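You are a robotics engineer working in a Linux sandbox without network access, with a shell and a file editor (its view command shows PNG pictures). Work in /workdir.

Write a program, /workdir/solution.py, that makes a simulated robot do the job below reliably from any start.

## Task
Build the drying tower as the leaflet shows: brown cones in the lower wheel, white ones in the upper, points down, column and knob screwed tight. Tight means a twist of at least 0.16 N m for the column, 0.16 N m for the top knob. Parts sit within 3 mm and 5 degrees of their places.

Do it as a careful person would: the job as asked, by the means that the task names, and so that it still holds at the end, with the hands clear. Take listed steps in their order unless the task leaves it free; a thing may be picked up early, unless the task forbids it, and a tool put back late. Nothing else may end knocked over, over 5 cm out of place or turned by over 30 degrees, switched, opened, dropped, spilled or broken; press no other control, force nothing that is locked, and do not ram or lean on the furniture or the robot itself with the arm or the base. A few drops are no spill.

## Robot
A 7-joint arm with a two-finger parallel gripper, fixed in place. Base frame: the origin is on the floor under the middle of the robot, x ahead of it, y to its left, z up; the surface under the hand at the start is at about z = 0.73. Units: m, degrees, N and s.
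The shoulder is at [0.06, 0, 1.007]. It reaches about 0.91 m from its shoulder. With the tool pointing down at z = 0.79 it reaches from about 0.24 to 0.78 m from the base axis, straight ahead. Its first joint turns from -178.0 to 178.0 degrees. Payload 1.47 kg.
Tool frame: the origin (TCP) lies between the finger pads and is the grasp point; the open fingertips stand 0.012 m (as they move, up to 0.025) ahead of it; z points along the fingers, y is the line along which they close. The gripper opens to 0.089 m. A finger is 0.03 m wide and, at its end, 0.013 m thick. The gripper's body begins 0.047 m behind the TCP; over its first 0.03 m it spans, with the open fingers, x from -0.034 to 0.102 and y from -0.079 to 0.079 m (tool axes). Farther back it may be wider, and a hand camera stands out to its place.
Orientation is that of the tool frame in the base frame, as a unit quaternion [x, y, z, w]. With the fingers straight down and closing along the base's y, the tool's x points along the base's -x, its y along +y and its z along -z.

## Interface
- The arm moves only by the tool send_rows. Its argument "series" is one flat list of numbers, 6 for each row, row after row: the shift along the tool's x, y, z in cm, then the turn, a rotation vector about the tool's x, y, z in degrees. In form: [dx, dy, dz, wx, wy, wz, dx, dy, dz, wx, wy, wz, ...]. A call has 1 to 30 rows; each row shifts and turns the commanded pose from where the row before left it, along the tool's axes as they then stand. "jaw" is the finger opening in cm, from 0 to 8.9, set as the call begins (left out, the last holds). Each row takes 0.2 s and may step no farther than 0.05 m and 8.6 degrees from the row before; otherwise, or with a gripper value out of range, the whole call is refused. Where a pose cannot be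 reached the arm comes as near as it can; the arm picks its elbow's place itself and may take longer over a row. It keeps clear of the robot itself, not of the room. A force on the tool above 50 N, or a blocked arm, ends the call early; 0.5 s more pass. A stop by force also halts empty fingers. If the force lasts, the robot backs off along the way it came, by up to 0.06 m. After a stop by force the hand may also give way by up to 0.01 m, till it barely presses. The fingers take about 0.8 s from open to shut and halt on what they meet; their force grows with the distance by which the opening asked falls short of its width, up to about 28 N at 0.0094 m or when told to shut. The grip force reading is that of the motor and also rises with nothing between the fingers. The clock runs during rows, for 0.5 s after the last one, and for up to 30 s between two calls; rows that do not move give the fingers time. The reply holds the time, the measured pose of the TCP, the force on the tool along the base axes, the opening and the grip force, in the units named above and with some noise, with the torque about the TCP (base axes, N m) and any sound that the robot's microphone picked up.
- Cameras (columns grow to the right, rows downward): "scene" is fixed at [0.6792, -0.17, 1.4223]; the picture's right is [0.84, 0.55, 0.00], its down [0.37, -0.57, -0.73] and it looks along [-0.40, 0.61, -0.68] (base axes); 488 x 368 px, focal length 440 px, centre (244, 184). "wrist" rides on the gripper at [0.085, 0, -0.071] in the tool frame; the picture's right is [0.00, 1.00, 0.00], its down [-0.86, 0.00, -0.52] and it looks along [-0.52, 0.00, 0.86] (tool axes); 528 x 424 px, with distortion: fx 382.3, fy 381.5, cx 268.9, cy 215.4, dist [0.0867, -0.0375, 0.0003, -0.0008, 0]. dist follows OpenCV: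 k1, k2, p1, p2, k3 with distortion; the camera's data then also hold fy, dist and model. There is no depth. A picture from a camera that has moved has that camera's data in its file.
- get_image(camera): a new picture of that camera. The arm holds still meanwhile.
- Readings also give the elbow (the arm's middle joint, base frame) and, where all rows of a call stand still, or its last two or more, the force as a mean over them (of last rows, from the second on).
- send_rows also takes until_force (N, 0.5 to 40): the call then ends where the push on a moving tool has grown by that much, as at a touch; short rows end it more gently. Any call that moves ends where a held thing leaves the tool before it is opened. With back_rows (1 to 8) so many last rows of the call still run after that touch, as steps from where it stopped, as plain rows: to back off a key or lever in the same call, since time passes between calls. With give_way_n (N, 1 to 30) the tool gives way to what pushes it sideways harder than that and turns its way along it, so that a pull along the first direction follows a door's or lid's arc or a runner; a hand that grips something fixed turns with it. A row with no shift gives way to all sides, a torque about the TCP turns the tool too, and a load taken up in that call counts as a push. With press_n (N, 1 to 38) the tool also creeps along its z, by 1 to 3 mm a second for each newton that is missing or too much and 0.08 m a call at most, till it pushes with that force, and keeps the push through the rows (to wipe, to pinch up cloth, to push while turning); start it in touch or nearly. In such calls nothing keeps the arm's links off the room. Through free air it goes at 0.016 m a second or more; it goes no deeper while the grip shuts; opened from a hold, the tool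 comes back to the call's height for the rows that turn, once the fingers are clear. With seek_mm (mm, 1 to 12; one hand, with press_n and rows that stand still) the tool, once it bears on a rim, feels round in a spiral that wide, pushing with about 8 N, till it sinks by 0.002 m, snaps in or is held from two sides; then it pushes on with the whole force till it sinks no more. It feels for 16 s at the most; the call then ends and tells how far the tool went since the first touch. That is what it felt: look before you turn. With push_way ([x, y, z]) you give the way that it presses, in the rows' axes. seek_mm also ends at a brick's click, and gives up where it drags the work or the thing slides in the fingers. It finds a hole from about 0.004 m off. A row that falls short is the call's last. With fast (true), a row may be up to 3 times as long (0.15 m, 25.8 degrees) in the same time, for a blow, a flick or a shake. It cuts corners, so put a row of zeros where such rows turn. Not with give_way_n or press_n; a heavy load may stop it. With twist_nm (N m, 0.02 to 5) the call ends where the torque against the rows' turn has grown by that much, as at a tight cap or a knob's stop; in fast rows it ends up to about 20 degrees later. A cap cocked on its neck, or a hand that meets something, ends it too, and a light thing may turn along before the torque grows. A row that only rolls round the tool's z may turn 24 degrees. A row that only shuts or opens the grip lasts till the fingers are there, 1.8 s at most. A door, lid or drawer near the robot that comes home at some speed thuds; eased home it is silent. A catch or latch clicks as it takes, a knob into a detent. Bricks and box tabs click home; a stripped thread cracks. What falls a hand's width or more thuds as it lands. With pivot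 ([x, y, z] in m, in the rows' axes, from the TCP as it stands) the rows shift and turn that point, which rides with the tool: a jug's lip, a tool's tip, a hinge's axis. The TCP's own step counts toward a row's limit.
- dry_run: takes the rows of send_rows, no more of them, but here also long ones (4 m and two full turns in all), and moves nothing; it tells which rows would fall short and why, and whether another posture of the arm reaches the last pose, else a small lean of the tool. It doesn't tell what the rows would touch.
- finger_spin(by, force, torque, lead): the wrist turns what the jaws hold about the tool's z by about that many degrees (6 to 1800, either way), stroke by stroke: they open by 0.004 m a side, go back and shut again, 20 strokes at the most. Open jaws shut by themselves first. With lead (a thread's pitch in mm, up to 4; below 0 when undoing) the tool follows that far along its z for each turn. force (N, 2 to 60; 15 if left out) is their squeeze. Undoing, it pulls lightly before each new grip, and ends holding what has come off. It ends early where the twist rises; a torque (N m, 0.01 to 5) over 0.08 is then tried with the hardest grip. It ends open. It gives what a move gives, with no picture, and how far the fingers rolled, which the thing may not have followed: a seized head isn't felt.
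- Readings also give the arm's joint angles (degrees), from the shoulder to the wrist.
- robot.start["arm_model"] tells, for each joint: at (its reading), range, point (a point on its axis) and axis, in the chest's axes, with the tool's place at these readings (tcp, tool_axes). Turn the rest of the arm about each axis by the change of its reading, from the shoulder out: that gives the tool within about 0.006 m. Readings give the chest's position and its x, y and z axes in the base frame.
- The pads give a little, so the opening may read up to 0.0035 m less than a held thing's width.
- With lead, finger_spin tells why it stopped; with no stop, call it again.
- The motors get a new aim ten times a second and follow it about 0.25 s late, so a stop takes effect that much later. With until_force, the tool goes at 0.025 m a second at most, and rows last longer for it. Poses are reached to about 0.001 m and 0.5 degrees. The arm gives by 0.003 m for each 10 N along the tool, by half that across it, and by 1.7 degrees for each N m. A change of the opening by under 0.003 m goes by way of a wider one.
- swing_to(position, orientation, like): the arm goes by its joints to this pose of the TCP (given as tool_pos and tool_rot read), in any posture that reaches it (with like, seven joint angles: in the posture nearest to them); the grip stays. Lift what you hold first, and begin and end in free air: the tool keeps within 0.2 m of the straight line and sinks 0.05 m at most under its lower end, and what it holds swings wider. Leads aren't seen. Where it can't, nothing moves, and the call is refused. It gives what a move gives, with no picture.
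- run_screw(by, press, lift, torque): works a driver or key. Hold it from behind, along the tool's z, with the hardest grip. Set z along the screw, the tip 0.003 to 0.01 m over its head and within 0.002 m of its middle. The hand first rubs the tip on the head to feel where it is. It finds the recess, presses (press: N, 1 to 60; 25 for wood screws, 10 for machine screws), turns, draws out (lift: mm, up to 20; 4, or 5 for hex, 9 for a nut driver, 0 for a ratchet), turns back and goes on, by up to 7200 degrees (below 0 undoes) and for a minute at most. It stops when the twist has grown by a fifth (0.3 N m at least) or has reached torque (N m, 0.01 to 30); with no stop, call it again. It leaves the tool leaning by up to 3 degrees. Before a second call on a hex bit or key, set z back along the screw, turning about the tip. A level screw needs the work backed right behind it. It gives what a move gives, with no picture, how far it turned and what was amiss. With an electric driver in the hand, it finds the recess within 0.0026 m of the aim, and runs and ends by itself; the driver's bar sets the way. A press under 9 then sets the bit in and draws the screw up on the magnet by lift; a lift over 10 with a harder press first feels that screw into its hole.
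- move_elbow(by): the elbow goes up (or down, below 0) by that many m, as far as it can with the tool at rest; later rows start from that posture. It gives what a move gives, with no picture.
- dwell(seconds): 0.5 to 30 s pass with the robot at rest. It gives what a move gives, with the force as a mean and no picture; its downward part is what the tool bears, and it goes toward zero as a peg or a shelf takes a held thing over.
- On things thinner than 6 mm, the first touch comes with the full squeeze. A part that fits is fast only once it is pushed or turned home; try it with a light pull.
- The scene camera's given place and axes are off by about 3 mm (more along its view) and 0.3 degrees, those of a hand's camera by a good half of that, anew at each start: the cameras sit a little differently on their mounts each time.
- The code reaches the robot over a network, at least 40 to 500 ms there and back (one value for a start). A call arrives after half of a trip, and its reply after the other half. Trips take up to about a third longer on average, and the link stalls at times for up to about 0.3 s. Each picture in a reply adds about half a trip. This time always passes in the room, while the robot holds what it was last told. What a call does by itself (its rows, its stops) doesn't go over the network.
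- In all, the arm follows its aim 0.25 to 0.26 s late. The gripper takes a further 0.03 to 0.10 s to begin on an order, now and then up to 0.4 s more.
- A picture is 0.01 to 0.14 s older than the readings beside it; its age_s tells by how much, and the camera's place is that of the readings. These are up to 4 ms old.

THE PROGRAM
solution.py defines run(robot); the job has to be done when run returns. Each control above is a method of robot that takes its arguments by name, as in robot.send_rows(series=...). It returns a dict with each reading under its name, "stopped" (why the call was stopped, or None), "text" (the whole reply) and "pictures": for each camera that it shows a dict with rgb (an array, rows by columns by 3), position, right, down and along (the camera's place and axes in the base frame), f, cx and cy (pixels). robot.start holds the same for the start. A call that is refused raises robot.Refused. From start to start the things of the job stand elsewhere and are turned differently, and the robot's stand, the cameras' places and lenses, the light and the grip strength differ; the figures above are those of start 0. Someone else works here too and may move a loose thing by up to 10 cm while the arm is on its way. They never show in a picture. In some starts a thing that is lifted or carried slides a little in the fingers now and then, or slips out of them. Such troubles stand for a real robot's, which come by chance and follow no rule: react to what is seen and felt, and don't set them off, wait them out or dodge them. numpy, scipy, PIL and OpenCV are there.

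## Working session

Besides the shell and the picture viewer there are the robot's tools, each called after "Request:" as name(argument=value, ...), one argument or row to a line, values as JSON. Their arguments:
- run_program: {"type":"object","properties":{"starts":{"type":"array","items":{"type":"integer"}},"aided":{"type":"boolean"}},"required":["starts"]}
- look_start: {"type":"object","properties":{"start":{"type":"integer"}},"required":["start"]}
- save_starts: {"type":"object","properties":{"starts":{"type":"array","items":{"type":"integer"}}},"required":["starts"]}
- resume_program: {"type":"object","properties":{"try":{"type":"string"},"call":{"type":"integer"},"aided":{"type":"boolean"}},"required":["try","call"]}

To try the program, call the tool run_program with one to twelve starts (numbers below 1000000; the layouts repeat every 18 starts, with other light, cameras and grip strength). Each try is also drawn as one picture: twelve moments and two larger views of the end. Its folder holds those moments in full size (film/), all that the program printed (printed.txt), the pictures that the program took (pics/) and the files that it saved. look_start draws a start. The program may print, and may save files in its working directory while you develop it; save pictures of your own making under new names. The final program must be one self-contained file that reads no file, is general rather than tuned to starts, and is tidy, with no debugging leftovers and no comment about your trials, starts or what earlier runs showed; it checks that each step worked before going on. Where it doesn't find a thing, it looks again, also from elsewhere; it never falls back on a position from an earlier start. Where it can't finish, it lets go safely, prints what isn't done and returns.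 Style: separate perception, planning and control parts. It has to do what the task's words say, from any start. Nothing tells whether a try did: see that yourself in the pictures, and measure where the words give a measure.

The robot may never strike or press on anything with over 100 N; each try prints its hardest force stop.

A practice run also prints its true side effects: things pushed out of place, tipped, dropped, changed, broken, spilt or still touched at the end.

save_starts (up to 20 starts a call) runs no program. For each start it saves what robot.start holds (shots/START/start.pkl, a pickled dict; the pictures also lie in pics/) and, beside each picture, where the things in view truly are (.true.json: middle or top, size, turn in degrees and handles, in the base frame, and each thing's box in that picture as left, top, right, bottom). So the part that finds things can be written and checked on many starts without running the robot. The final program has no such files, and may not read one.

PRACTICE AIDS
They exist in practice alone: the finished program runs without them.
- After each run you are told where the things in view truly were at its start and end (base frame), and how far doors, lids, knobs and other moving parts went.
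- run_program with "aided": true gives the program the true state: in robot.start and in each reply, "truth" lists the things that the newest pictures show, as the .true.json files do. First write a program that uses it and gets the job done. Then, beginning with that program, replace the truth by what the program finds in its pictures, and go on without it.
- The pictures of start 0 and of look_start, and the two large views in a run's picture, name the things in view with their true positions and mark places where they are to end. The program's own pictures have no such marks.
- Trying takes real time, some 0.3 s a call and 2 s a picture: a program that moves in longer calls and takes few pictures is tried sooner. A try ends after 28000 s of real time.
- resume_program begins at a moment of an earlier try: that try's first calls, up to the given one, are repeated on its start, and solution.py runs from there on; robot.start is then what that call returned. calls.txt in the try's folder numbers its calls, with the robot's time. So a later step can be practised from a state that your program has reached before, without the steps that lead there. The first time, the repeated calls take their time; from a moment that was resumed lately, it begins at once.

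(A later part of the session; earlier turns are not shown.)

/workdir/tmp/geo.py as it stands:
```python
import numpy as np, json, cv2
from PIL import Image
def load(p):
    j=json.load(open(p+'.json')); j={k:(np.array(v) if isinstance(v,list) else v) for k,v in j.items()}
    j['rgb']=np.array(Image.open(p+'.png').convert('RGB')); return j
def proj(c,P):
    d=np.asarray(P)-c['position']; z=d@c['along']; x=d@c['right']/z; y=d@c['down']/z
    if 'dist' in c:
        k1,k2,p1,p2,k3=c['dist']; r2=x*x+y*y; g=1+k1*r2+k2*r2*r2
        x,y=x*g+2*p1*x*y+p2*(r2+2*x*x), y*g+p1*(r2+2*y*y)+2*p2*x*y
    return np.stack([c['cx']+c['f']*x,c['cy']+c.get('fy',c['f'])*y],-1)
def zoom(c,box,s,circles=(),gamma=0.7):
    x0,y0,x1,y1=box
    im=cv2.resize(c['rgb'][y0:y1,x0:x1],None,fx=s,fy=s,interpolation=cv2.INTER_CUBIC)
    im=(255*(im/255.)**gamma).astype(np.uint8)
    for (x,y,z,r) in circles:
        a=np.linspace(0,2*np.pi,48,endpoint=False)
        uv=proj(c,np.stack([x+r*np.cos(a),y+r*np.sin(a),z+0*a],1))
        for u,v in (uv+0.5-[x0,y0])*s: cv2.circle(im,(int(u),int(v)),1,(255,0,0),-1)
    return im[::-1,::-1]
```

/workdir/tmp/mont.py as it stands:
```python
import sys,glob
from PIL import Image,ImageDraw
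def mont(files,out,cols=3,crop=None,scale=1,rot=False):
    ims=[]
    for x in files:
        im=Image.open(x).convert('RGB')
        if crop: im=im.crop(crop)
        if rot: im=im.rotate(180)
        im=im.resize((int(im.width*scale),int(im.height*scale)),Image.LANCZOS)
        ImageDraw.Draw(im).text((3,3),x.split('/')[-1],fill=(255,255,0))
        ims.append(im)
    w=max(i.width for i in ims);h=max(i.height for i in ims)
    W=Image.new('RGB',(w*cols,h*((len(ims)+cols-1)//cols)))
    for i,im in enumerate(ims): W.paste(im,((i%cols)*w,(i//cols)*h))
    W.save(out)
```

```bash
cd /workdir; cat > dev/base.py <<'E'
import numpy as np
from scipy.spatial.transform import Rotation as Rot
np.set_printoptions(suppress=True,linewidth=200)
def ori(yaw,tilt=0):
    return Rot.from_euler('z',yaw,degrees=True)*Rot.from_euler('y',-tilt,degrees=True)*Rot.from_quat([0,1,0,0])
def radial(p): return np.degrees(np.arctan2(p[1],p[0]-.06))
STD=('time_s','tool_pos','tool_rot','force','moment','opening','grip_force','joint angles','elbow','chest position','chest axes',"joints allow a turn about the tool's z of")
class Arm:
    def __init__(s,robot):
        s.robot=robot; s.cp=np.array(robot.start['tool_pos']); s.cR=Rot.from_quat(robot.start['tool_rot']); s.truth=None; s.note(robot.start,'start')
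    def note(s,r,tag):
        if 'tool_pos' in r:
            s.r=r; s.p=np.array(r['tool_pos']); s.R=Rot.from_quat(r['tool_rot'])
            extra=[l for l in r['text'].split('\n') if l.split(':')[0] not in STD]
            print(f"[{tag}] t={r['time_s']} p={r['tool_pos']} e={((s.p-s.cp)*1e3).round(1)} {np.degrees((s.R*s.cR.inv()).as_rotvec()).round(1)} F={r['force']} M={r['moment']} o={r['opening']} g={r['grip_force']} J7={r['joint angles'][6]} {extra}")
        if r.get('truth'): s.truth=r['truth']
        return r
    def rows(s,rows,tag='rows',**k):
        r=s.robot.send_rows(series=[float(x) for r in rows for x in r],**k)
        for q in rows:
            s.cp=s.cp+s.cR.apply(np.array(q[:3])/100); s.cR=s.cR*Rot.from_rotvec(np.radians(q[3:]))
        s.note(r,tag)
        if r['stopped'] or 'press_n' in k: s.cp=s.p.copy()
        return r
    def move(s,p,R=None,step=.03,turn=8,tag='move',ease=4,rest=0,**k):
        R=R or s.cR; p=np.array(p,float)
        w=(s.cR.inv()*R).as_rotvec(); d=p-s.cp; L=np.linalg.norm(d)
        n=int(max(1,np.ceil(L/step),np.ceil(np.degrees(np.linalg.norm(w))/turn)))
        f=np.r_[np.ones(n),0.4**np.arange(1,ease+1)]; f/=f.sum(); c=np.r_[0,np.cumsum(f)]
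        rows=[list((s.cR*Rot.from_rotvec(w*c[i])).inv().apply(d)*f[i]*100)+list(np.degrees(w)*f[i]) for i in range(len(f))]
        rows+=[[0]*6]*rest
        while rows:
            r=s.rows(rows[:30],tag,**k); rows=rows[30:]
            if r['stopped']: break
        return r
    def jaw(s,w,n=1):
        return s.rows([[0]*6]*n,'jaw',jaw=w*100)
    def swing(s,p,phi=180,tilt=0):
        a=radial(p); R=ori(a+phi,tilt); s.cp=np.array(p,float); s.cR=R
        return s.note(s.robot.swing_to(position=[float(x) for x in p],orientation=[float(x) for x in R.as_quat()],like=[float(a),10.,0.,100.,0.,80.,float(180-phi)]),'swing')
    def dwell(s,t=.5): return s.note(s.robot.dwell(seconds=t),'dwell')
    def pic(s,*names,cam='wrist'):
        r=s.robot.get_image(camera=cam); s.note(r,'pic')
        for n in names:
            for t in find(s.truth or [],n): print('   T',n,t['centre'],t['yaw'],t['tilt'],t['foot_top_z'],{k:v for k,v in t.items() if k not in('name','centre','yaw','tilt','foot_top_z','size','box')})
        return r
def find(truth,name):
    return [t for t in truth if t['name']==name]
E
cat dev/base.py > solution.py; cat >> solution.py <<'E'
def run(robot):
    a=Arm(robot); T=robot.start['truth']
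    foot=np.array(find(T,'tower foot')[0]['centre'][:2])
    w=np.array(find(T,'cone wheel')[0]['centre'][:2])
    col=np.array(find(T,'column')[0]['centre'][:2])
    a.swing([*w,.95])
    for st in (.0002,.0003,.0005,.0008):
        a.rows([[st*10,0,0,0,0,0]]*20,f'creep{st*100}mm')
    a.move([*w,.7815],jaw=5.0)
    a.jaw(0)
    a.move([*w,.87])
    R=ori(radial(foot)+180)
    a.move([*foot,.87],R)
    a.move([*foot,.795],R,step=.005,until_force=4,ease=0)
    a.jaw(.05)
    a.move([*foot,.95],R)
    a.swing([*col,.93])
    a.pic('column')
    a.move([*col,.802],jaw=4.5)
    a.pic('column')
    a.jaw(0,3)
    a.pic('column')
    a.move([*col,.93],rest=3)
    a.pic('column')
    a.move([*foot,.93],R)
    a.move([*foot,.878],R,rest=3)
    a.pic('column'); a.pic('column',cam='scene')
    a.move([*foot,.855],R,step=.002,until_force=3,ease=0)
    a.dwell()
    a.pic('column','tower foot')
    a.rows([[0]*6]*3,'press',press_n=5)
    a.pic('column','tower foot')
    for i in range(3):
        a.note(robot.finger_spin(by=1800,force=15,torque=0.2,lead=1.25),'spin')
        a.pic('column','tower foot','cone wheel')
E
```

```text
(no output)
```

Request:
run_program(
  starts=[0],
  aided=true,
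)

```text
start 0: the program ran to its end; ended at 175 s after 35 calls; force stops 0; side effects: none; picture: runs/008_start0/film.png
truly, at the start (base frame, m): tower foot middle [0.254, 0.35, 0.765], turned -80.0 degrees; cone wheel middle [0.414, 0.527, 0.75], turned -33.0 degrees; cone wheel middle [0.229, 0.634, 0.75], turned -43.0 degrees; brown cone middle [0.431, 0.297, 0.78], turned -41.0 degrees; brown cone middle [0.46, 0.272, 0.78], turned -41.0 degrees; brown cone middle [0.489, 0.248, 0.78], turned -41.0 degrees; brown cone middle [0.517, 0.223, 0.78], turned -41.0 degrees; brown cone middle [0.546, 0.198, 0.78], turned -41.0 degrees; white cone middle [0.46, 0.331, 0.78], turned -41.0 degrees; white cone middle [0.489, 0.307, 0.78], turned -41.0 degrees; white cone middle [0.518, 0.282, 0.78], turned -41.0 degrees; white cone middle [0.547, 0.257, 0.78], turned -41.0 degrees; white cone middle [0.576, 0.233, 0.78], turned -41.0 degrees; column middle [0.031, 0.634, 0.786], turned -31.0 degrees; top knob middle [0.163, 0.55, 0.741], turned -73.0 degrees; carrying block middle [0.503, 0.265, 0.745], turned -41.0 degrees
truly, at the end (base frame, m): tower foot middle [0.254, 0.35, 0.765], turned -80.0 degrees; cone wheel middle [0.254, 0.349, 0.77], turned -28.0 degrees; cone wheel middle [0.229, 0.634, 0.75], turned -43.0 degrees; brown cone middle [0.431, 0.297, 0.78], turned -41.0 degrees; brown cone middle [0.46, 0.272, 0.78], turned -41.0 degrees; brown cone middle [0.489, 0.248, 0.78], turned -41.0 degrees; brown cone middle [0.517, 0.223, 0.78], turned -41.0 degrees; brown cone middle [0.546, 0.198, 0.78], turned -41.0 degrees; white cone middle [0.46, 0.331, 0.78], turned -41.0 degrees; white cone middle [0.489, 0.307, 0.78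], turned -41.0 degrees; white cone middle [0.518, 0.282, 0.78], turned -41.0 degrees; white cone middle [0.547, 0.257, 0.78], turned -41.0 degrees; white cone middle [0.576, 0.233, 0.78], turned -41.0 degrees; column middle [0.254, 0.35, 0.847], turned -54.0 degrees; top knob middle [0.163, 0.55, 0.741], turned -73.0 degrees; carrying block middle [0.503, 0.265, 0.745], turned -41.0 degrees
[0.254, 0.35, 0.863] -62.0 0 [0.807, 0.92] {}
   T column [0.254, 0.35, 0.863] -62.0 0 [0.807, 0.92] {}
[move] t=55.0 p=[0.2541, 0.35, 0.8717] e=[ 0.1 -0.  16.7] [-0.3 -0.   0.2] F=[0.0, -0.4, -1.5] M=[-0.02, 0.0, -0.01] o=0.0248 g=28.3 J7=1.4 ["stopped in row 5: the force on the tool changed by as much as was asked; the commanded pose now lies on the row's line, as far along as the tool got"]
[dwell] t=56.1 p=[0.2542, 0.3502, 0.8718] e=[0.1 0.2 0.1] [-0.3 -0.   0.2] F=[0.7, 0.4, -1.0] M=[-0.03, 0.01, 0.0] o=0.0248 g=28.2 J7=1.4 ['mean force: [0.06, -0.21, -0.79]']
   T column [0.255, 0.351, 0.857] -62.0 0 [0.8, 0.913] {}
   T tower foot [0.254, 0.35, 0.765] -80.0 0 [0.73, 0.801] {}
[press] t=57.4 p=[0.2537, 0.3494, 0.8669] e=[-0.4 -0.6 -4.8] [-0.4  0.2  0.2] F=[-2.4, -3.1, 2.3] M=[-0.07, 0.1, -0.03] o=0.0248 g=27.5 J7=1.2 ['mean force: [-0.92, -1.06, 0.16]']
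   T column [0.254, 0.35, 0.852] -62.0 0 [0.795, 0.908] {}
   T tower foot [0.254, 0.35, 0.765] -80.0 0 [0.73, 0.801] {}
[spin] t=119.1 p=[0.2542, 0.35, 0.8627] e=[ 0.5  0.6 -4.2] [  -0.4    1.  -150.3] F=[-0.2, -0.6, -0.6] M=[0.01, -0.01, 0.0] o=0.0377 g=0.1 J7=147.1 ['mean force: [0.32, -0.16, -0.28]', 'fingers rolled: 1050.0', 'strokes: 7']
   T column [0.254, 0.35, 0.848] -32.0 0 [0.792, 0.905] {}
   T tower foot [0.254, 0.35, 0.765] -80.0 0 [0.73, 0.801] {}
   T cone wheel [0.254, 0.349, 0.77] -28.0 0 [0.75, 0.79] {}
   T cone wheel [0.229, 0.634, 0.75] -43.0 0 [0.73, 0.77] {}
[spin] t=163.3 p=[0.2539, 0.3498, 0.8611] e=[ 0.2  0.4 -5.8] [0.4 0.2 6.4] F=[-0.7, 0.5, -0.4] M=[0.02, 0.0, -0.02] o=0.0377 g=0.0 J7=-9.2 ['mean force: [0.09, -0.09, -0.02]', 'fingers rolled: 374.0', 'strokes: 5', 'stopped: the twist at the wrist rose to the torque asked for']
   T column [0.254, 0.35, 0.847] -52.0 0 [0.79, 0.903] {}
   T tower foot [0.254, 0.35, 0.765] -80.0 0 [0.73, 0.801] {}
   T cone wheel [0.254, 0.349, 0.77] -28.0 0 [0.75, 0.79] {}
   T cone wheel [0.229, 0.634, 0.75] -43.0 0 [0.73, 0.77] {}
[spin] t=174.9 p=[0.254, 0.3501, 0.8612] e=[ 0.3  0.7 -5.7] [0.5 0.  3.2] F=[0.1, -0.2, 0.1] M=[0.0, 0.03, -0.05] o=0.0377 g=0.0 J7=-5.8 ['mean force: [-0.09, -0.05, -0.23]', 'fingers rolled: 2.0', 'strokes: 2', 'stopped: the twist at the wrist rose to the torque asked for']
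   T column [0.254, 0.35, 0.847] -54.0 0 [0.79, 0.903] {}
   T tower foot [0.254, 0.35, 0.765] -80.0 0 [0.73, 0.801] {}
   T cone wheel [0.254, 0.349, 0.77] -28.0 0 [0.75, 0.79] {}
   T cone wheel [0.229, 0.634, 0.75] -43.0 0 [0.73, 0.77] {}
```

```bash
cd /workdir; d=$(ls -d runs/* | tail -1); cut -c1-430 $d/printed.txt; ls $d/pics | grep png | tr '\n' ' '
```

```text
[start] t=0.0 p=[0.1819, 0.315, 0.9859] e=[0. 0. 0.] [0. 0. 0.] F=[0.5, 0.3, 0.5] M=[0.03, -0.03, 0.02] o=0.0889 g=0.0 J7=-110.8 []
[swing] t=2.9 p=[0.4147, 0.5267, 0.9502] e=[ 0.7 -0.3  0.2] [-0.3  0.2 -0.2] F=[1.1, 0.2, 0.3] M=[0.01, 0.01, 0.03] o=0.0889 g=0.1 J7=0.4 []
[creep0.02mm] t=7.5 p=[0.4143, 0.5268, 0.9503] e=[ 0.1 -0.5  0.3] [-0.1  0.2 -0.2] F=[-0.3, -0.1, 0.2] M=[-0.03, 0.0, 0.01] o=0.0889 g=0.0 J7=0.3 ['mean force: [-0.06, -0.05, -0.12]']
[creep0.03mm] t=12.1 p=[0.4143, 0.5268, 0.9503] e=[-0.3 -1.   0.3] [-0.1  0.2 -0.2] F=[-0.6, 0.3, -1.3] M=[0.02, 0.0, 0.01] o=0.0889 g=0.2 J7=0.3 ['mean force: [-0.05, -0.08, -0.05]']
[creep0.05mm] t=16.7 p=[0.4158, 0.5288, 0.9506] e=[0.7 0.1 0.6] [-0.3  0.2 -0.2] F=[-0.3, -0.1, -0.4] M=[0.01, 0.0, 0.02] o=0.0889 g=0.1 J7=0.3 []
[creep0.08mm] t=21.4 p=[0.416, 0.5306, 0.9502] e=[-0.   0.6  0.2] [-0.1  0.2 -0.2] F=[-1.4, 0.0, 0.4] M=[-0.04, 0.01, -0.02] o=0.0889 g=0.1 J7=0.4 []
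[move] t=24.0 p=[0.414, 0.5287, 0.7817] e=[-0.   1.7  0.2] [-0.1  0.2 -0.2] F=[0.2, 0.3, -0.4] M=[0.0, 0.0, 0.01] o=0.05 g=0.1 J7=1.0 []
[jaw] t=25.2 p=[0.414, 0.5287, 0.782] e=[-0.   1.7  0.5] [-0.2  0.1 -0.2] F=[-0.1, -0.4, 0.8] M=[0.01, 0.11, 0.05] o=0.0321 g=28.0 J7=1.0 ['mean force: [0.27, -0.02, 0.22]']
[move] t=27.2 p=[0.4145, 0.527, 0.8711] e=[0.5 0.  1.1] [-0.1  0.2 -0.2] F=[-0.1, -0.7, -3.2] M=[-0.04, -0.03, -0.01] o=0.0321 g=27.5 J7=0.9 []
[move] t=30.2 p=[0.2539, 0.3502, 0.8708] e=[-0.1  0.2  0.8] [-0.3 -0.   0.1] F=[0.1, 0.1, -2.5] M=[0.02, -0.01, -0.02] o=0.0321 g=28.0 J7=-0.5 []
[move] t=33.9 p=[0.2543, 0.351, 0.8022] e=[0.3 1.  7.2] [-0.1 -0.1  0.2] F=[0.9, 0.9, -2.0] M=[0.06, -0.04, 0.0] o=0.0321 g=27.9 J7=0.7 ["stopped in row 15: the force on the tool changed by as much as was asked; the commanded pose now lies on the row's line, as far along as the tool got"]
[jaw] t=34.9 p=[0.2543, 0.351, 0.8022] e=[0. 0. 0.] [-0.1 -0.1  0.2] F=[0.1, 0.4, -0.3] M=[0.01, 0.02, 0.0] o=0.0495 g=0.0 J7=0.7 ['mean force: [-0.17, 0.18, -0.22]']
[move] t=37.3 p=[0.2539, 0.3488, 0.9508] e=[-0.1 -1.2  0.8] [-0.1 -0.1  0.2] F=[0.1, -0.5, 0.8] M=[-0.02, 0.03, 0.0] o=0.0495 g=0.1 J7=-1.7 []
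[swing] t=39.3 p=[0.0306, 0.6338, 0.9293] e=[-0.4 -0.2 -0.7] [ 0.1  0.1 -0.2] F=[-0.9, -0.1, 0.3] M=[-0.01, -0.02, 0.01] o=0.0495 g=0.1 J7=0.3 []
   T column [0.031, 0.634, 0.786] -31.0 0 [0.73, 0.843] {}
[move] t=41.9 p=[0.0308, 0.6334, 0.802] e=[-0.2 -0.6  0. ] [0.1 0.1 0.3] F=[0.5, 0.9, 0.6] M=[0.01, 0.02, 0.02] o=0.0443 g=0.1 J7=-0.6 []
   T column [0.031, 0.634, 0.786] -31.0 0 [0.73, 0.843] {}
[jaw] t=43.6 p=[0.0307, 0.6335, 0.8019] e=[-0.3 -0.5 -0.1] [0.1 0.1 0.3] F=[0.8, 0.6, 0.8] M=[-0.01, 0.01, 0.02] o=0.0248 g=27.7 J7=-0.6 ['mean force: [-0.01, -0.3, -0.03]']
   T column [0.031, 0.634, 0.787] -31.0 0 [0.73, 0.843] {}
[move] t=46.7 p=[0.0297, 0.6342, 0.93] e=[-1.3  0.2  0. ] [0.1 0.1 0.3] F=[0.6, -0.3, -0.8] M=[0.0, 0.02, -0.01] o=0.0248 g=27.7 J7=0.0 ['mean force: [-0.03, -0.17, -1.18]']
   T column [0.03, 0.635, 0.915] -31.0 0 [0.859, 0.972] {}
[move] t=50.8 p=[0.2538, 0.3502, 0.93] e=[-0.2  0.2  0. ] [-0.3 -0.   0.2] F=[0.0, 1.1, -0.6] M=[0.0, 0.01, 0.04] o=0.0248 g=27.7 J7=2.8 []
[move] t=53.2 p=[0.254, 0.3496, 0.8786] e=[-0.  -0.4  0.6] [-0.3 -0.   0.2] F=[-0.2, 0.0, -1.1] M=[0.0, -0.03, -0.04] o=0.0248 g=28.0 J7=1.6 ['mean force: [-0.05, -0.24, -1.04]']
   T column [0.254, 0.35, 0.863] -62.0 0 [0.807, 0.92] {}
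   T column [0.254, 0.35, 0.863] -62.0 0 [0.807, 0.92] {}
[move] t=55.0 p=[0.2541, 0.35, 0.8717] e=[ 0.1 -0.  16.7] [-0.3 -0.   0.2] F=[0.0, -0.4, -1.5] M=[-0.02, 0.0, -0.01] o=0.0248 g=28.3 J7=1.4 ["stopped in row 5: the force on the tool changed by as much as was asked; the commanded pose now lies on the row's line, as far along as the tool got"]
[dwell] t=56.1 p=[0.2542, 0.3502, 0.8718] e=[0.1 0.2 0.1] [-0.3 -0.   0.2] F=[0.7, 0.4, -1.0] M=[-0.03, 0.01, 0.0] o=0.0248 g=28.2 J7=1.4 ['mean force: [0.06, -0.21, -0.79]']
   T column [0.255, 0.351, 0.857] -62.0 0 [0.8, 0.913] {}
   T tower foot [0.254, 0.35, 0.765] -80.0 0 [0.73, 0.801] {}
[press] t=57.4 p=[0.2537, 0.3494, 0.8669] e=[-0.4 -0.6 -4.8] [-0.4  0.2  0.2] F=[-2.4, -3.1, 2.3] M=[-0.07, 0.1, -0.03] o=0.0248 g=27.5 J7=1.2 ['mean force: [-0.92, -1.06, 0.16]']
   T column [0.254, 0.35, 0.852] -62.0 0 [0.795, 0.908] {}
   T tower foot [0.254, 0.35, 0.765] -80.0 0 [0.73, 0.801] {}
[spin] t=119.1 p=[0.2542, 0.35, 0.8627] e=[ 0.5  0.6 -4.2] [  -0.4    1.  -150.3] F=[-0.2, -0.6, -0.6] M=[0.01, -0.01, 0.0] o=0.0377 g=0.1 J7=147.1 ['mean force: [0.32, -0.16, -0.28]', 'fingers rolled: 1050.0', 'strokes: 7']
   T column [0.254, 0.35, 0.848] -32.0 0 [0.792, 0.905] {}
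   T tower foot [0.254, 0.35, 0.765] -80.0 0 [0.73, 0.801] {}
   T cone wheel [0.254, 0.349, 0.77] -28.0 0 [0.75, 0.79] {}
   T cone wheel [0.229, 0.634, 0.75] -43.0 0 [0.73, 0.77] {}
[spin] t=163.3 p=[0.2539, 0.3498, 0.8611] e=[ 0.2  0.4 -5.8] [0.4 0.2 6.4] F=[-0.7, 0.5, -0.4] M=[0.02, 0.0, -0.02] o=0.0377 g=0.0 J7=-9.2 ['mean force: [0.09, -0.09, -0.02]', 'fingers rolled: 374.0', 'strokes: 5', 'stopped: the twist at the wrist rose to the torque asked for']
   T column [0.254, 0.35, 0.847] -52.0 0 [0.79, 0.903] {}
   T tower foot [0.254, 0.35, 0.765] -80.0 0 [0.73, 0.801] {}
   T cone wheel [0.254, 0.349, 0.77] -28.0 0 [0.75, 0.79] {}
   T cone wheel [0.229, 0.634, 0.75] -43.0 0 [0.73, 0.77] {}
[spin] t=174.9 p=[0.254, 0.3501, 0.8612] e=[ 0.3  0.7 -5.7] [0.5 0.  3.2] F=[0.1, -0.2, 0.1] M=[0.0, 0.03, -0.05] o=0.0377 g=0.0 J7=-5.8 ['mean force: [-0.09, -0.05, -0.23]', 'fingers rolled: 2.0', 'strokes: 2', 'stopped: the twist at the wrist rose to the torque asked for']
   T column [0.254, 0.35, 0.847] -54.0 0 [0.79, 0.903] {}
   T tower foot [0.254, 0.35, 0.765] -80.0 0 [0.73, 0.801] {}
   T cone wheel [0.254, 0.349, 0.77] -28.0 0 [0.75, 0.79] {}
   T cone wheel [0.229, 0.634, 0.75] -43.0 0 [0.73, 0.77] {}
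000_scene.png 000_wrist.png 019_wrist.png 021_wrist.png 024_wrist.png 026_wrist.png 030_wrist.png 031_scene.png 034_wrist.png 036_wrist.png 039_wrist.png 042_wrist.png 045_wrist.png 
```

```bash
cd /workdir; python3 -c "
import sys; sys.path.insert(0,'tmp')
from mont import *
P='runs/008_start0/pics/%03d_wrist.png'
Q='runs/005_start0/pics/%03d_wrist.png'
mont([Q%i for i in (9,14,19)]+[P%i for i in (19,21,26,30,36,45)],'tmp/m0.png',3,rot=True)
"
cat dev/base.py > solution.py; cat >> solution.py <<'E'
def run(robot):
    a=Arm(robot)
    a.jaw(0,2)
    a.pic('column','tower foot','cone wheel')
    for tq in (.15,.2,.25,.3,.35,.4,.5,.6):
        r=a.rows([[0,0,0,0,0,.5]]*30,f'twist{tq}',twist_nm=tq)
        a.cR=a.R
        print(np.mean([robot.dwell(seconds=.5)['moment'][2] for i in range(3)]))
        a.pic('column','tower foot','cone wheel')
        a.jaw(.036,2); a.jaw(0,2)
E
```

```text
(no output)
```

Request:
resume_program(
  try="008_start0",
  call=35,
  aided=true,
)

```text
start 0: the program ran to its end; ended at 259 s after 58 calls; force stops 0; side effects: tower column is still touched; picture: runs/009_start0/film.png
truly, at the start (base frame, m): tower foot middle [0.254, 0.35, 0.765], turned -80.0 degrees; cone wheel middle [0.414, 0.527, 0.75], turned -33.0 degrees; cone wheel middle [0.229, 0.634, 0.75], turned -43.0 degrees; brown cone middle [0.431, 0.297, 0.78], turned -41.0 degrees; brown cone middle [0.46, 0.272, 0.78], turned -41.0 degrees; brown cone middle [0.489, 0.248, 0.78], turned -41.0 degrees; brown cone middle [0.517, 0.223, 0.78], turned -41.0 degrees; brown cone middle [0.546, 0.198, 0.78], turned -41.0 degrees; white cone middle [0.46, 0.331, 0.78], turned -41.0 degrees; white cone middle [0.489, 0.307, 0.78], turned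 -41.0 degrees; white cone middle [0.518, 0.282, 0.78], turned -41.0 degrees; white cone middle [0.547, 0.257, 0.78], turned -41.0 degrees; white cone middle [0.576, 0.233, 0.78], turned -41.0 degrees; column middle [0.031, 0.634, 0.786], turned -31.0 degrees; top knob middle [0.163, 0.55, 0.741], turned -73.0 degrees; carrying block middle [0.503, 0.265, 0.745], turned -41.0 degrees
truly, at the end (base frame, m): tower foot middle [0.254, 0.35, 0.765], turned -80.0 degrees; cone wheel middle [0.254, 0.35, 0.77], turned -28.0 degrees; cone wheel middle [0.229, 0.634, 0.75], turned -43.0 degrees; brown cone middle [0.431, 0.297, 0.78], turned -41.0 degrees; brown cone middle [0.46, 0.272, 0.78], turned -41.0 degrees; brown cone middle [0.489, 0.248, 0.78], turned -41.0 degrees; brown cone middle [0.517, 0.223, 0.78], turned -41.0 degrees; brown cone middle [0.546, 0.198, 0.78], turned -41.0 degrees; white cone middle [0.46, 0.331, 0.78], turned -41.0 degrees; white cone middle [0.489, 0.307, 0.78], turned -41.0 degrees; white cone middle [0.518, 0.282, 0.78], turned -41.0 degrees; white cone middle [0.547, 0.257, 0.78], turned -41.0 degrees; white cone middle [0.576, 0.233, 0.78], turned -41.0 degrees; column middle [0.254, 0.35, 0.847], turned -62.0 degrees; top knob middle [0.163, 0.55, 0.741], turned -73.0 degrees; carrying block middle [0.503, 0.265, 0.745], turned -41.0 degrees
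 ['mean force: [-0.21, 0.02, -0.1]']
[jaw] t=216.9 p=[0.2547, 0.3507, 0.8626] e=[0.  0.  0.1] [0. 0. 0.] F=[0.4, 0.1, -0.6] M=[-0.02, -0.01, 0.0] o=0.0248 g=27.6 J7=7.2 ['mean force: [0.1, -0.13, 0.21]']
[twist0.4] t=225.5 p=[0.2548, 0.3506, 0.8625] e=[ 0.1 -0.1  0. ] [-0.1  0.   0.6] F=[0.6, 0.8, -2.8] M=[0.02, -0.04, 0.26] o=0.0245 g=28.1 J7=21.7 []
0.22666666666666666
   T column [0.254, 0.35, 0.847] -62.0 0 [0.79, 0.903] {}
   T tower foot [0.254, 0.35, 0.765] -80.0 0 [0.73, 0.801] {}
   T cone wheel [0.254, 0.35, 0.77] -28.0 0 [0.75, 0.79] {}
   T cone wheel [0.229, 0.634, 0.75] -43.0 0 [0.73, 0.77] {}
[jaw] t=230.8 p=[0.2545, 0.3507, 0.8632] e=[-0.2  0.   0.7] [-0.  -0.  -0.6] F=[0.2, -0.4, -0.2] M=[0.02, -0.01, -0.03] o=0.0361 g=0.0 J7=22.2 ['mean force: [-0.14, -0.01, -0.96]']
[jaw] t=232.2 p=[0.2545, 0.3507, 0.8632] e=[-0.2  0.   0.7] [-0.  -0.  -0.6] F=[0.7, -0.8, 0.2] M=[0.05, -0.01, 0.01] o=0.0244 g=27.8 J7=22.2 ['mean force: [-0.16, -0.06, 0.11]']
[twist0.5] t=240.4 p=[0.2547, 0.3507, 0.863] e=[0.  0.  0.5] [ 0.2 -0.1 -0.3] F=[3.5, -0.4, 0.2] M=[0.01, -0.03, 0.15] o=0.0248 g=27.9 J7=36.9 []
0.18333333333333335
   T column [0.254, 0.35, 0.847] -62.0 0 [0.79, 0.903] {}
   T tower foot [0.254, 0.35, 0.765] -80.0 0 [0.73, 0.801] {}
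   T cone wheel [0.254, 0.35, 0.77] -28.0 0 [0.75, 0.79] {}
   T cone wheel [0.229, 0.634, 0.75] -43.0 0 [0.73, 0.77] {}
[jaw] t=244.9 p=[0.2539, 0.3512, 0.8626] e=[-0.8  0.5  0.1] [-0.  -0.  -0.1] F=[0.1, 0.7, -0.4] M=[0.01, 0.0, -0.01] o=0.0361 g=0.1 J7=37.1 ['mean force: [0.25, 0.09, -0.25]']
[jaw] t=246.1 p=[0.2541, 0.3504, 0.863] e=[-0.6 -0.3  0.5] [-0.1  0.1 -0.2] F=[0.9, -3.2, 0.3] M=[-0.04, -0.02, 0.01] o=0.0248 g=28.2 J7=37.2 ['mean force: [0.37, -1.81, 0.75]']
[twist0.6] t=252.7 p=[0.2551, 0.3505, 0.8629] e=[ 0.4 -0.2  0.4] [-0.1  0.1  0.3] F=[1.8, -2.5, 0.4] M=[-0.02, 0.0, 0.23] o=0.0248 g=27.5 J7=51.4 []
0.22333333333333336
   T column [0.254, 0.35, 0.847] -62.0 0 [0.79, 0.903] {}
   T tower foot [0.254, 0.35, 0.765] -80.0 0 [0.73, 0.801] {}
   T cone wheel [0.254, 0.35, 0.77] -28.0 0 [0.75, 0.79] {}
   T cone wheel [0.229, 0.634, 0.75] -43.0 0 [0.73, 0.77] {}
[jaw] t=257.2 p=[0.2544, 0.3514, 0.8627] e=[-0.3  0.7  0.2] [-0.  -0.  -0.6] F=[0.5, 0.6, -0.1] M=[-0.01, 0.03, -0.01] o=0.036 g=0.0 J7=52.1 ['mean force: [0.08, -0.4, 0.02]']
[jaw] t=258.6 p=[0.2546, 0.3506, 0.8627] e=[-0.1 -0.1  0.2] [-0.1  0.1 -0.6] F=[-0.1, -3.0, 0.3] M=[-0.09, 0.0, 0.04] o=0.0245 g=27.8 J7=52.2 ['mean force: [0.09, -1.91, 0.82]']
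```

```bash
cd /workdir; d=$(ls -d runs/* | tail -1); echo $d; grep -v "0.229, 0.634" $d/printed.txt | grep -v '^.jaw'| cut -c1-330 | head -30
```

```text
runs/009_start0
[start] t=173.0 p=[0.2547, 0.3507, 0.8625] e=[0. 0. 0.] [0. 0. 0.] F=[-0.5, 0.1, -0.1] M=[-0.02, -0.01, 0.0] o=0.0381 g=0.1 J7=-5.2 ['taken']
   T column [0.254, 0.35, 0.847] -54.0 0 [0.79, 0.903] {}
   T tower foot [0.254, 0.35, 0.765] -80.0 0 [0.73, 0.801] {}
   T cone wheel [0.254, 0.35, 0.77] -28.0 0 [0.75, 0.79] {}
[twist0.15] t=175.6 p=[0.2546, 0.3506, 0.8626] e=[-0.1 -0.1  0.1] [ 0.3  0.  14.8] F=[0.8, -1.1, -0.3] M=[0.0, 0.06, 0.0] o=0.0247 g=27.8 J7=-5.1 ['stopped in row 3: the torque grew by the amount asked; the commanded pose is now the measured one']
-0.043333333333333335
   T column [0.254, 0.35, 0.847] -54.0 0 [0.79, 0.903] {}
   T tower foot [0.254, 0.35, 0.765] -80.0 0 [0.73, 0.801] {}
   T cone wheel [0.254, 0.35, 0.77] -28.0 0 [0.75, 0.79] {}
[twist0.2] t=182.7 p=[0.2546, 0.3506, 0.8626] e=[0. 0. 0.] [ 0.2 -0.1 14.6] F=[-0.1, -0.1, 0.1] M=[0.03, -0.03, -0.15] o=0.0246 g=27.6 J7=-4.7 ['stopped in row 3: the torque grew by the amount asked; the commanded pose is now the measured one']
-0.12
   T column [0.254, 0.35, 0.847] -54.0 0 [0.79, 0.903] {}
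   T tower foot [0.254, 0.35, 0.765] -80.0 0 [0.73, 0.801] {}
   T cone wheel [0.254, 0.35, 0.77] -28.0 0 [0.75, 0.79] {}
[twist0.25] t=189.9 p=[0.2546, 0.3506, 0.8626] e=[0. 0. 0.] [ 0.1  0.  14.6] F=[0.4, 0.6, -0.2] M=[0.01, -0.05, -0.06] o=0.0242 g=27.7 J7=-4.2 ['stopped in row 4: the torque grew by the amount asked; the commanded pose is now the measured one']
-0.03
   T column [0.254, 0.35, 0.847] -55.0 0 [0.79, 0.903] {}
   T tower foot [0.254, 0.35, 0.765] -80.0 0 [0.73, 0.801] {}
   T cone wheel [0.254, 0.35, 0.77] -28.0 0 [0.75, 0.79] {}
[twist0.3] t=198.8 p=[0.2546, 0.3506, 0.8626] e=[0. 0. 0.] [ 0.1 -0.1 12. ] F=[-0.2, 1.1, 0.8] M=[0.03, 0.04, -0.07] o=0.0246 g=27.9 J7=-1.2 ['stopped in row 9: the torque grew by the amount asked; the commanded pose is now the measured one']
-0.06666666666666667
   T column [0.254, 0.35, 0.847] -57.0 0 [0.79, 0.903] {}
   T tower foot [0.254, 0.35, 0.765] -80.0 0 [0.73, 0.801] {}
   T cone wheel [0.254, 0.35, 0.77] -28.0 0 [0.75, 0.79] {}
[twist0.35] t=211.0 p=[0.2547, 0.3507, 0.8625] e=[ 0.1  0.1 -0.1] [-0.2 -0.1  6.9] F=[0.5, -0.7, 0.1] M=[-0.01, 0.01, 0.04] o=0.0246 g=27.6 J7=7.2 ['stopped in row 19: the torque grew by the amount asked; the commanded pose is now the measured one']
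0.030000000000000002
   T column [0.254, 0.35, 0.847] -62.0 0 [0.79, 0.903] {}
   T tower foot [0.254, 0.35, 0.765] -80.0 0 [0.73, 0.801] {}
   T cone wheel [0.254, 0.35, 0.77] -28.0 0 [0.75, 0.79] {}
[twist0.4] t=225.5 p=[0.2548, 0.3506, 0.8625] e=[ 0.1 -0.1  0. ] [-0.1  0.   0.6] F=[0.6, 0.8, -2.8] M=[0.02, -0.04, 0.26] o=0.0245 g=28.1 J7=21.7 []
```

View /workdir/tmp/m0.png

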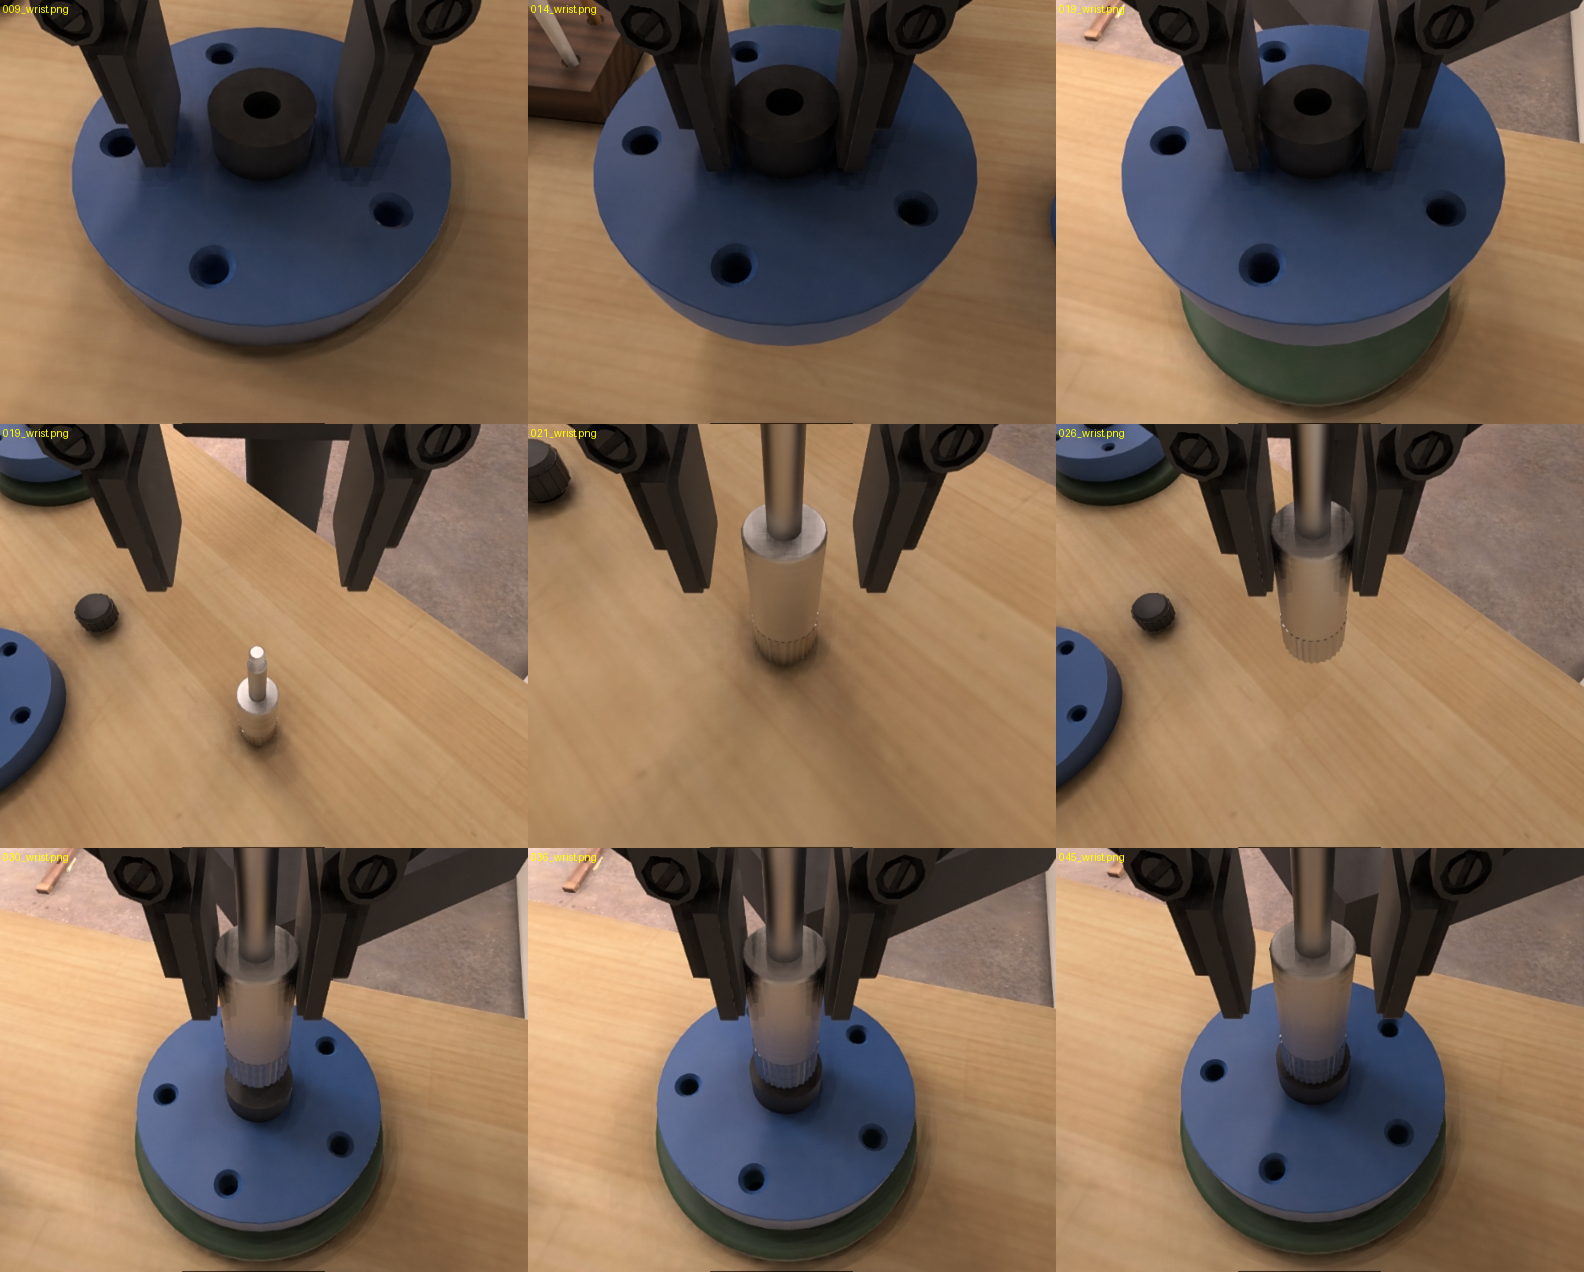

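```bash
cd /workdir; cat > tmp/a.py <<'E'
import sys; sys.path.insert(0,'tmp')
from geo import *
P='runs/004_start0/pics/%03d_wrist'
ims=[]
x,y=.414,.527
C=[(x,y,.73+z,r) for z,r in [(.024,.06),(.04,.016),(.04,.0055)]]
for k in range(5):
    a=np.radians(-33+72*k); C+=[(x+.046*np.cos(a),y+.046*np.sin(a),.754,.0062),(x+.046*np.cos(a),y+.046*np.sin(a),.751,.004)]
ims.append(zoom(load(P%17),(140,80,400,340),3,C,.55))
ims.append(zoom(load('runs/005_start0/pics/009_wrist'),(130,120,390,380),3,C,.55))
C=[]
u=np.array([np.cos(np.radians(-40.6)),np.sin(np.radians(-40.6))]); v=np.array([-u[1],u[0]])
for i in range(-2,3):
    for j in (-1,1):
        q=np.array([.5034,.2648])+u*.038*i+v*.0225*j
        C+=[(*q,.822,.006),(*q,.76,.006)]
ims.append(zoom(load(P%46),(140,60,400,320),3,C))
ims.append(zoom(load(P%42),(140,60,400,320),3,C))
Image.fromarray(np.vstack([np.hstack(ims[:2]),np.hstack(ims[2:])])).save('tmp/m0.png')
E
python3 tmp/a.py
```

```text
(no output)
```

View /workdir/tmp/m0.png

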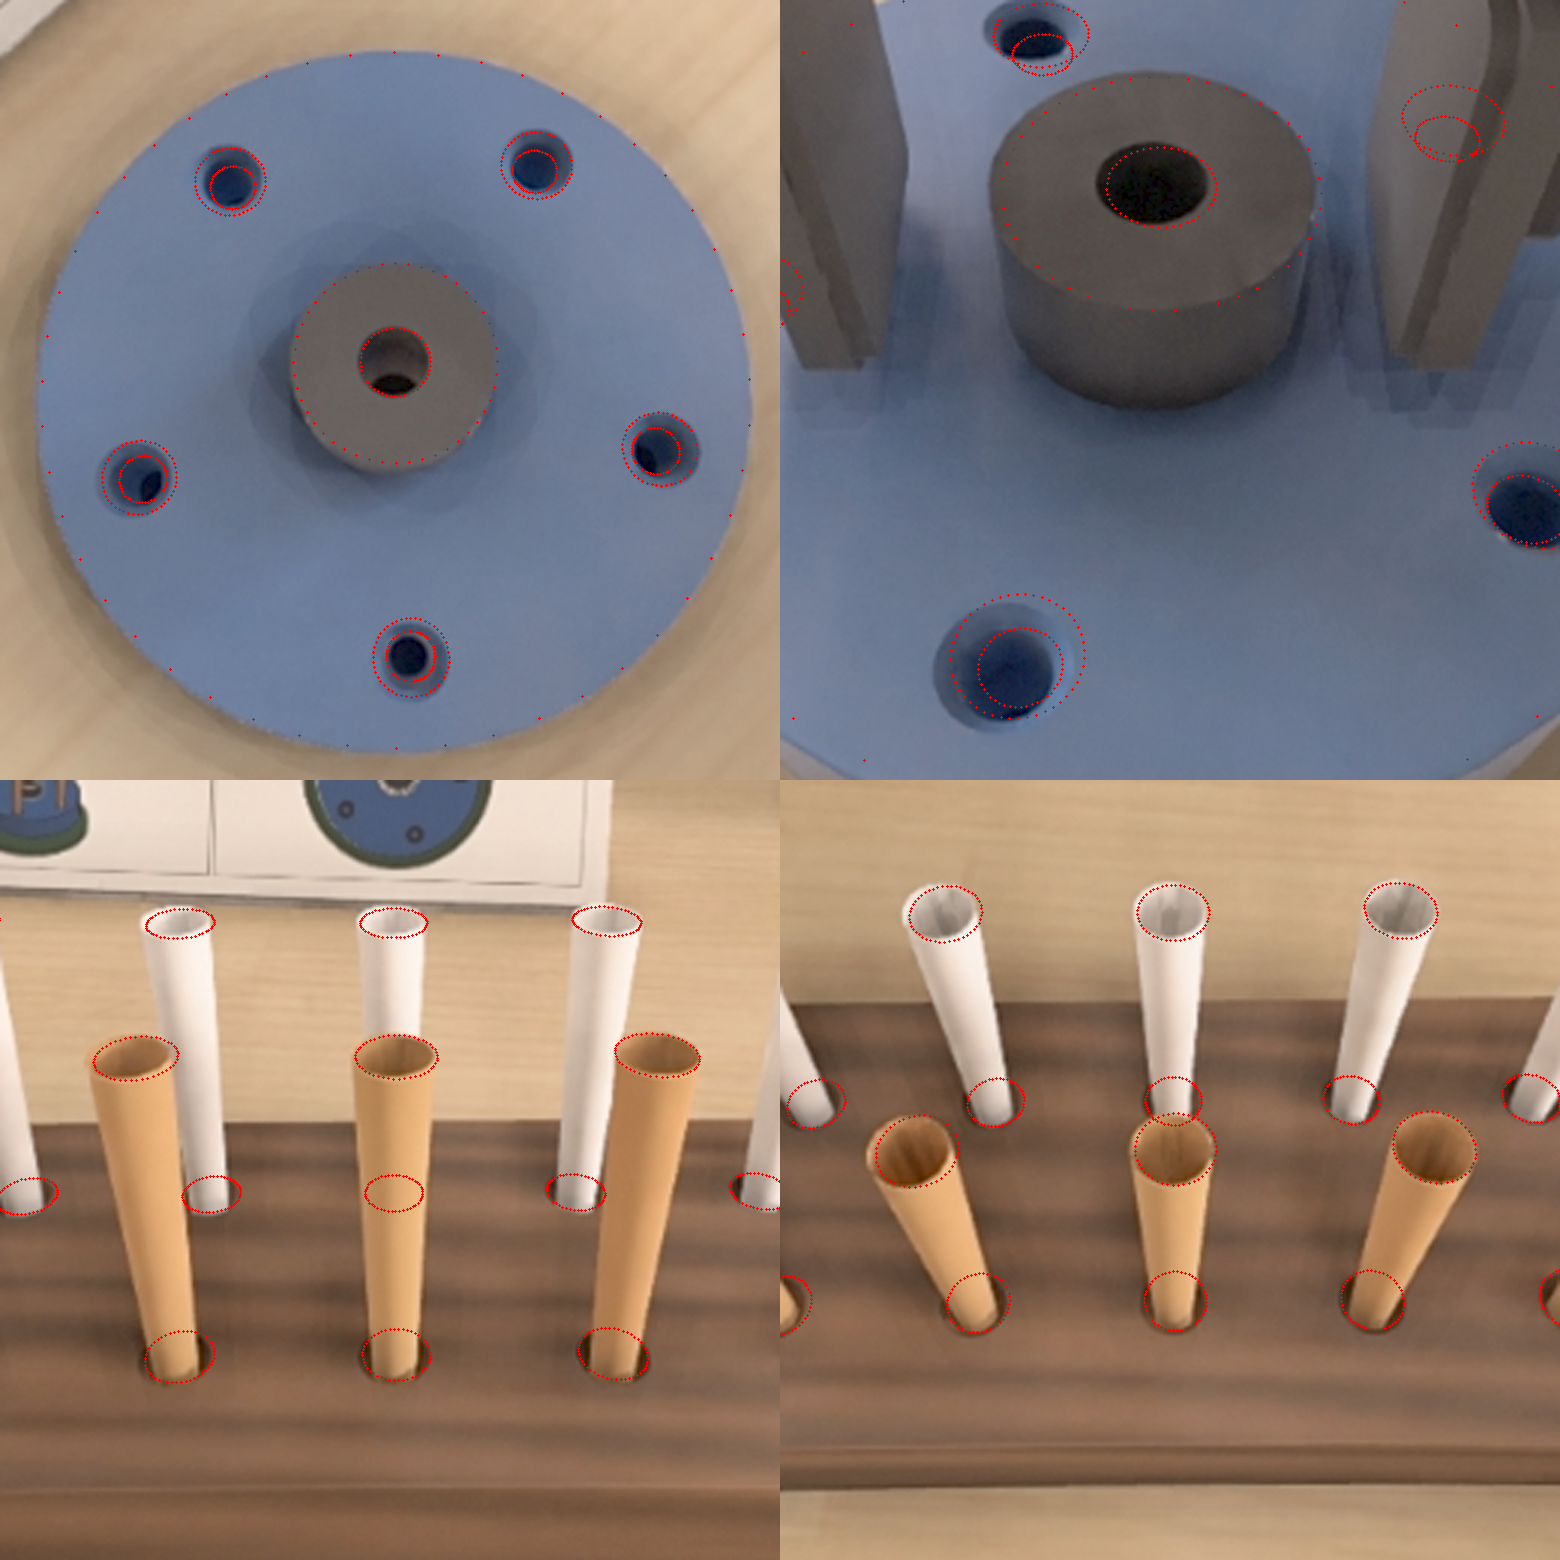

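```bash
cd /workdir; cat dev/base.py > solution.py; cat >> solution.py <<'E'
def run(robot):
    a=Arm(robot)
    foot=np.array([.2543,.3503])
    u=np.array([np.cos(np.radians(-40.6)),np.sin(np.radians(-40.6))]); v=np.array([-u[1],u[0]])
    a.move([*foot,.96],jaw=4.5)
    def near(q,name):
        T=find(a.truth,name)
        t=min(T,key=lambda t:np.hypot(*(np.array(t['centre'][:2])-q)))
        print('   T',name,t['centre'],t['yaw'],t['tilt'],t['foot_top_z'],t['size'])
    for k,(jw,dz) in enumerate([(10,.006),(8,.006),(0,.006),(11,.012),(10,.0)]):
        q=np.array([.5034,.2648])+u*.038*(k-2)-v*.0225
        a.swing([*q,.95])
        a.move([*q,.822+dz],jaw=2.6)
        a.jaw(jw/1000,2)
        a.pic(); near(q,'brown cone')
        a.move([*q,.95])
        a.pic(); near(q,'brown cone')
        ang=-28+72*k; h=foot+.046*np.array([np.cos(np.radians(ang)),np.sin(np.radians(ang))])
        phi=np.clip((ang+180-radial(h))%360,20,340)
        a.move([*q,1.0])
        a.swing([*(h+(h-foot)*.5),1.0],phi)
        a.swing([*h,.95],phi)
        a.move([*h,.774+.084+dz+.005])
        a.pic(); near(h,'brown cone'); a.pic(cam='scene')
        a.move([*h,.750+.084+dz-.002],step=.003,until_force=2,ease=0)
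        a.dwell()
        a.pic(); near(h,'brown cone')
        a.jaw(.022)
        a.move([*h,.96])
        a.pic('cone wheel'); near(h,'brown cone')
E
```

```text
(no output)
```

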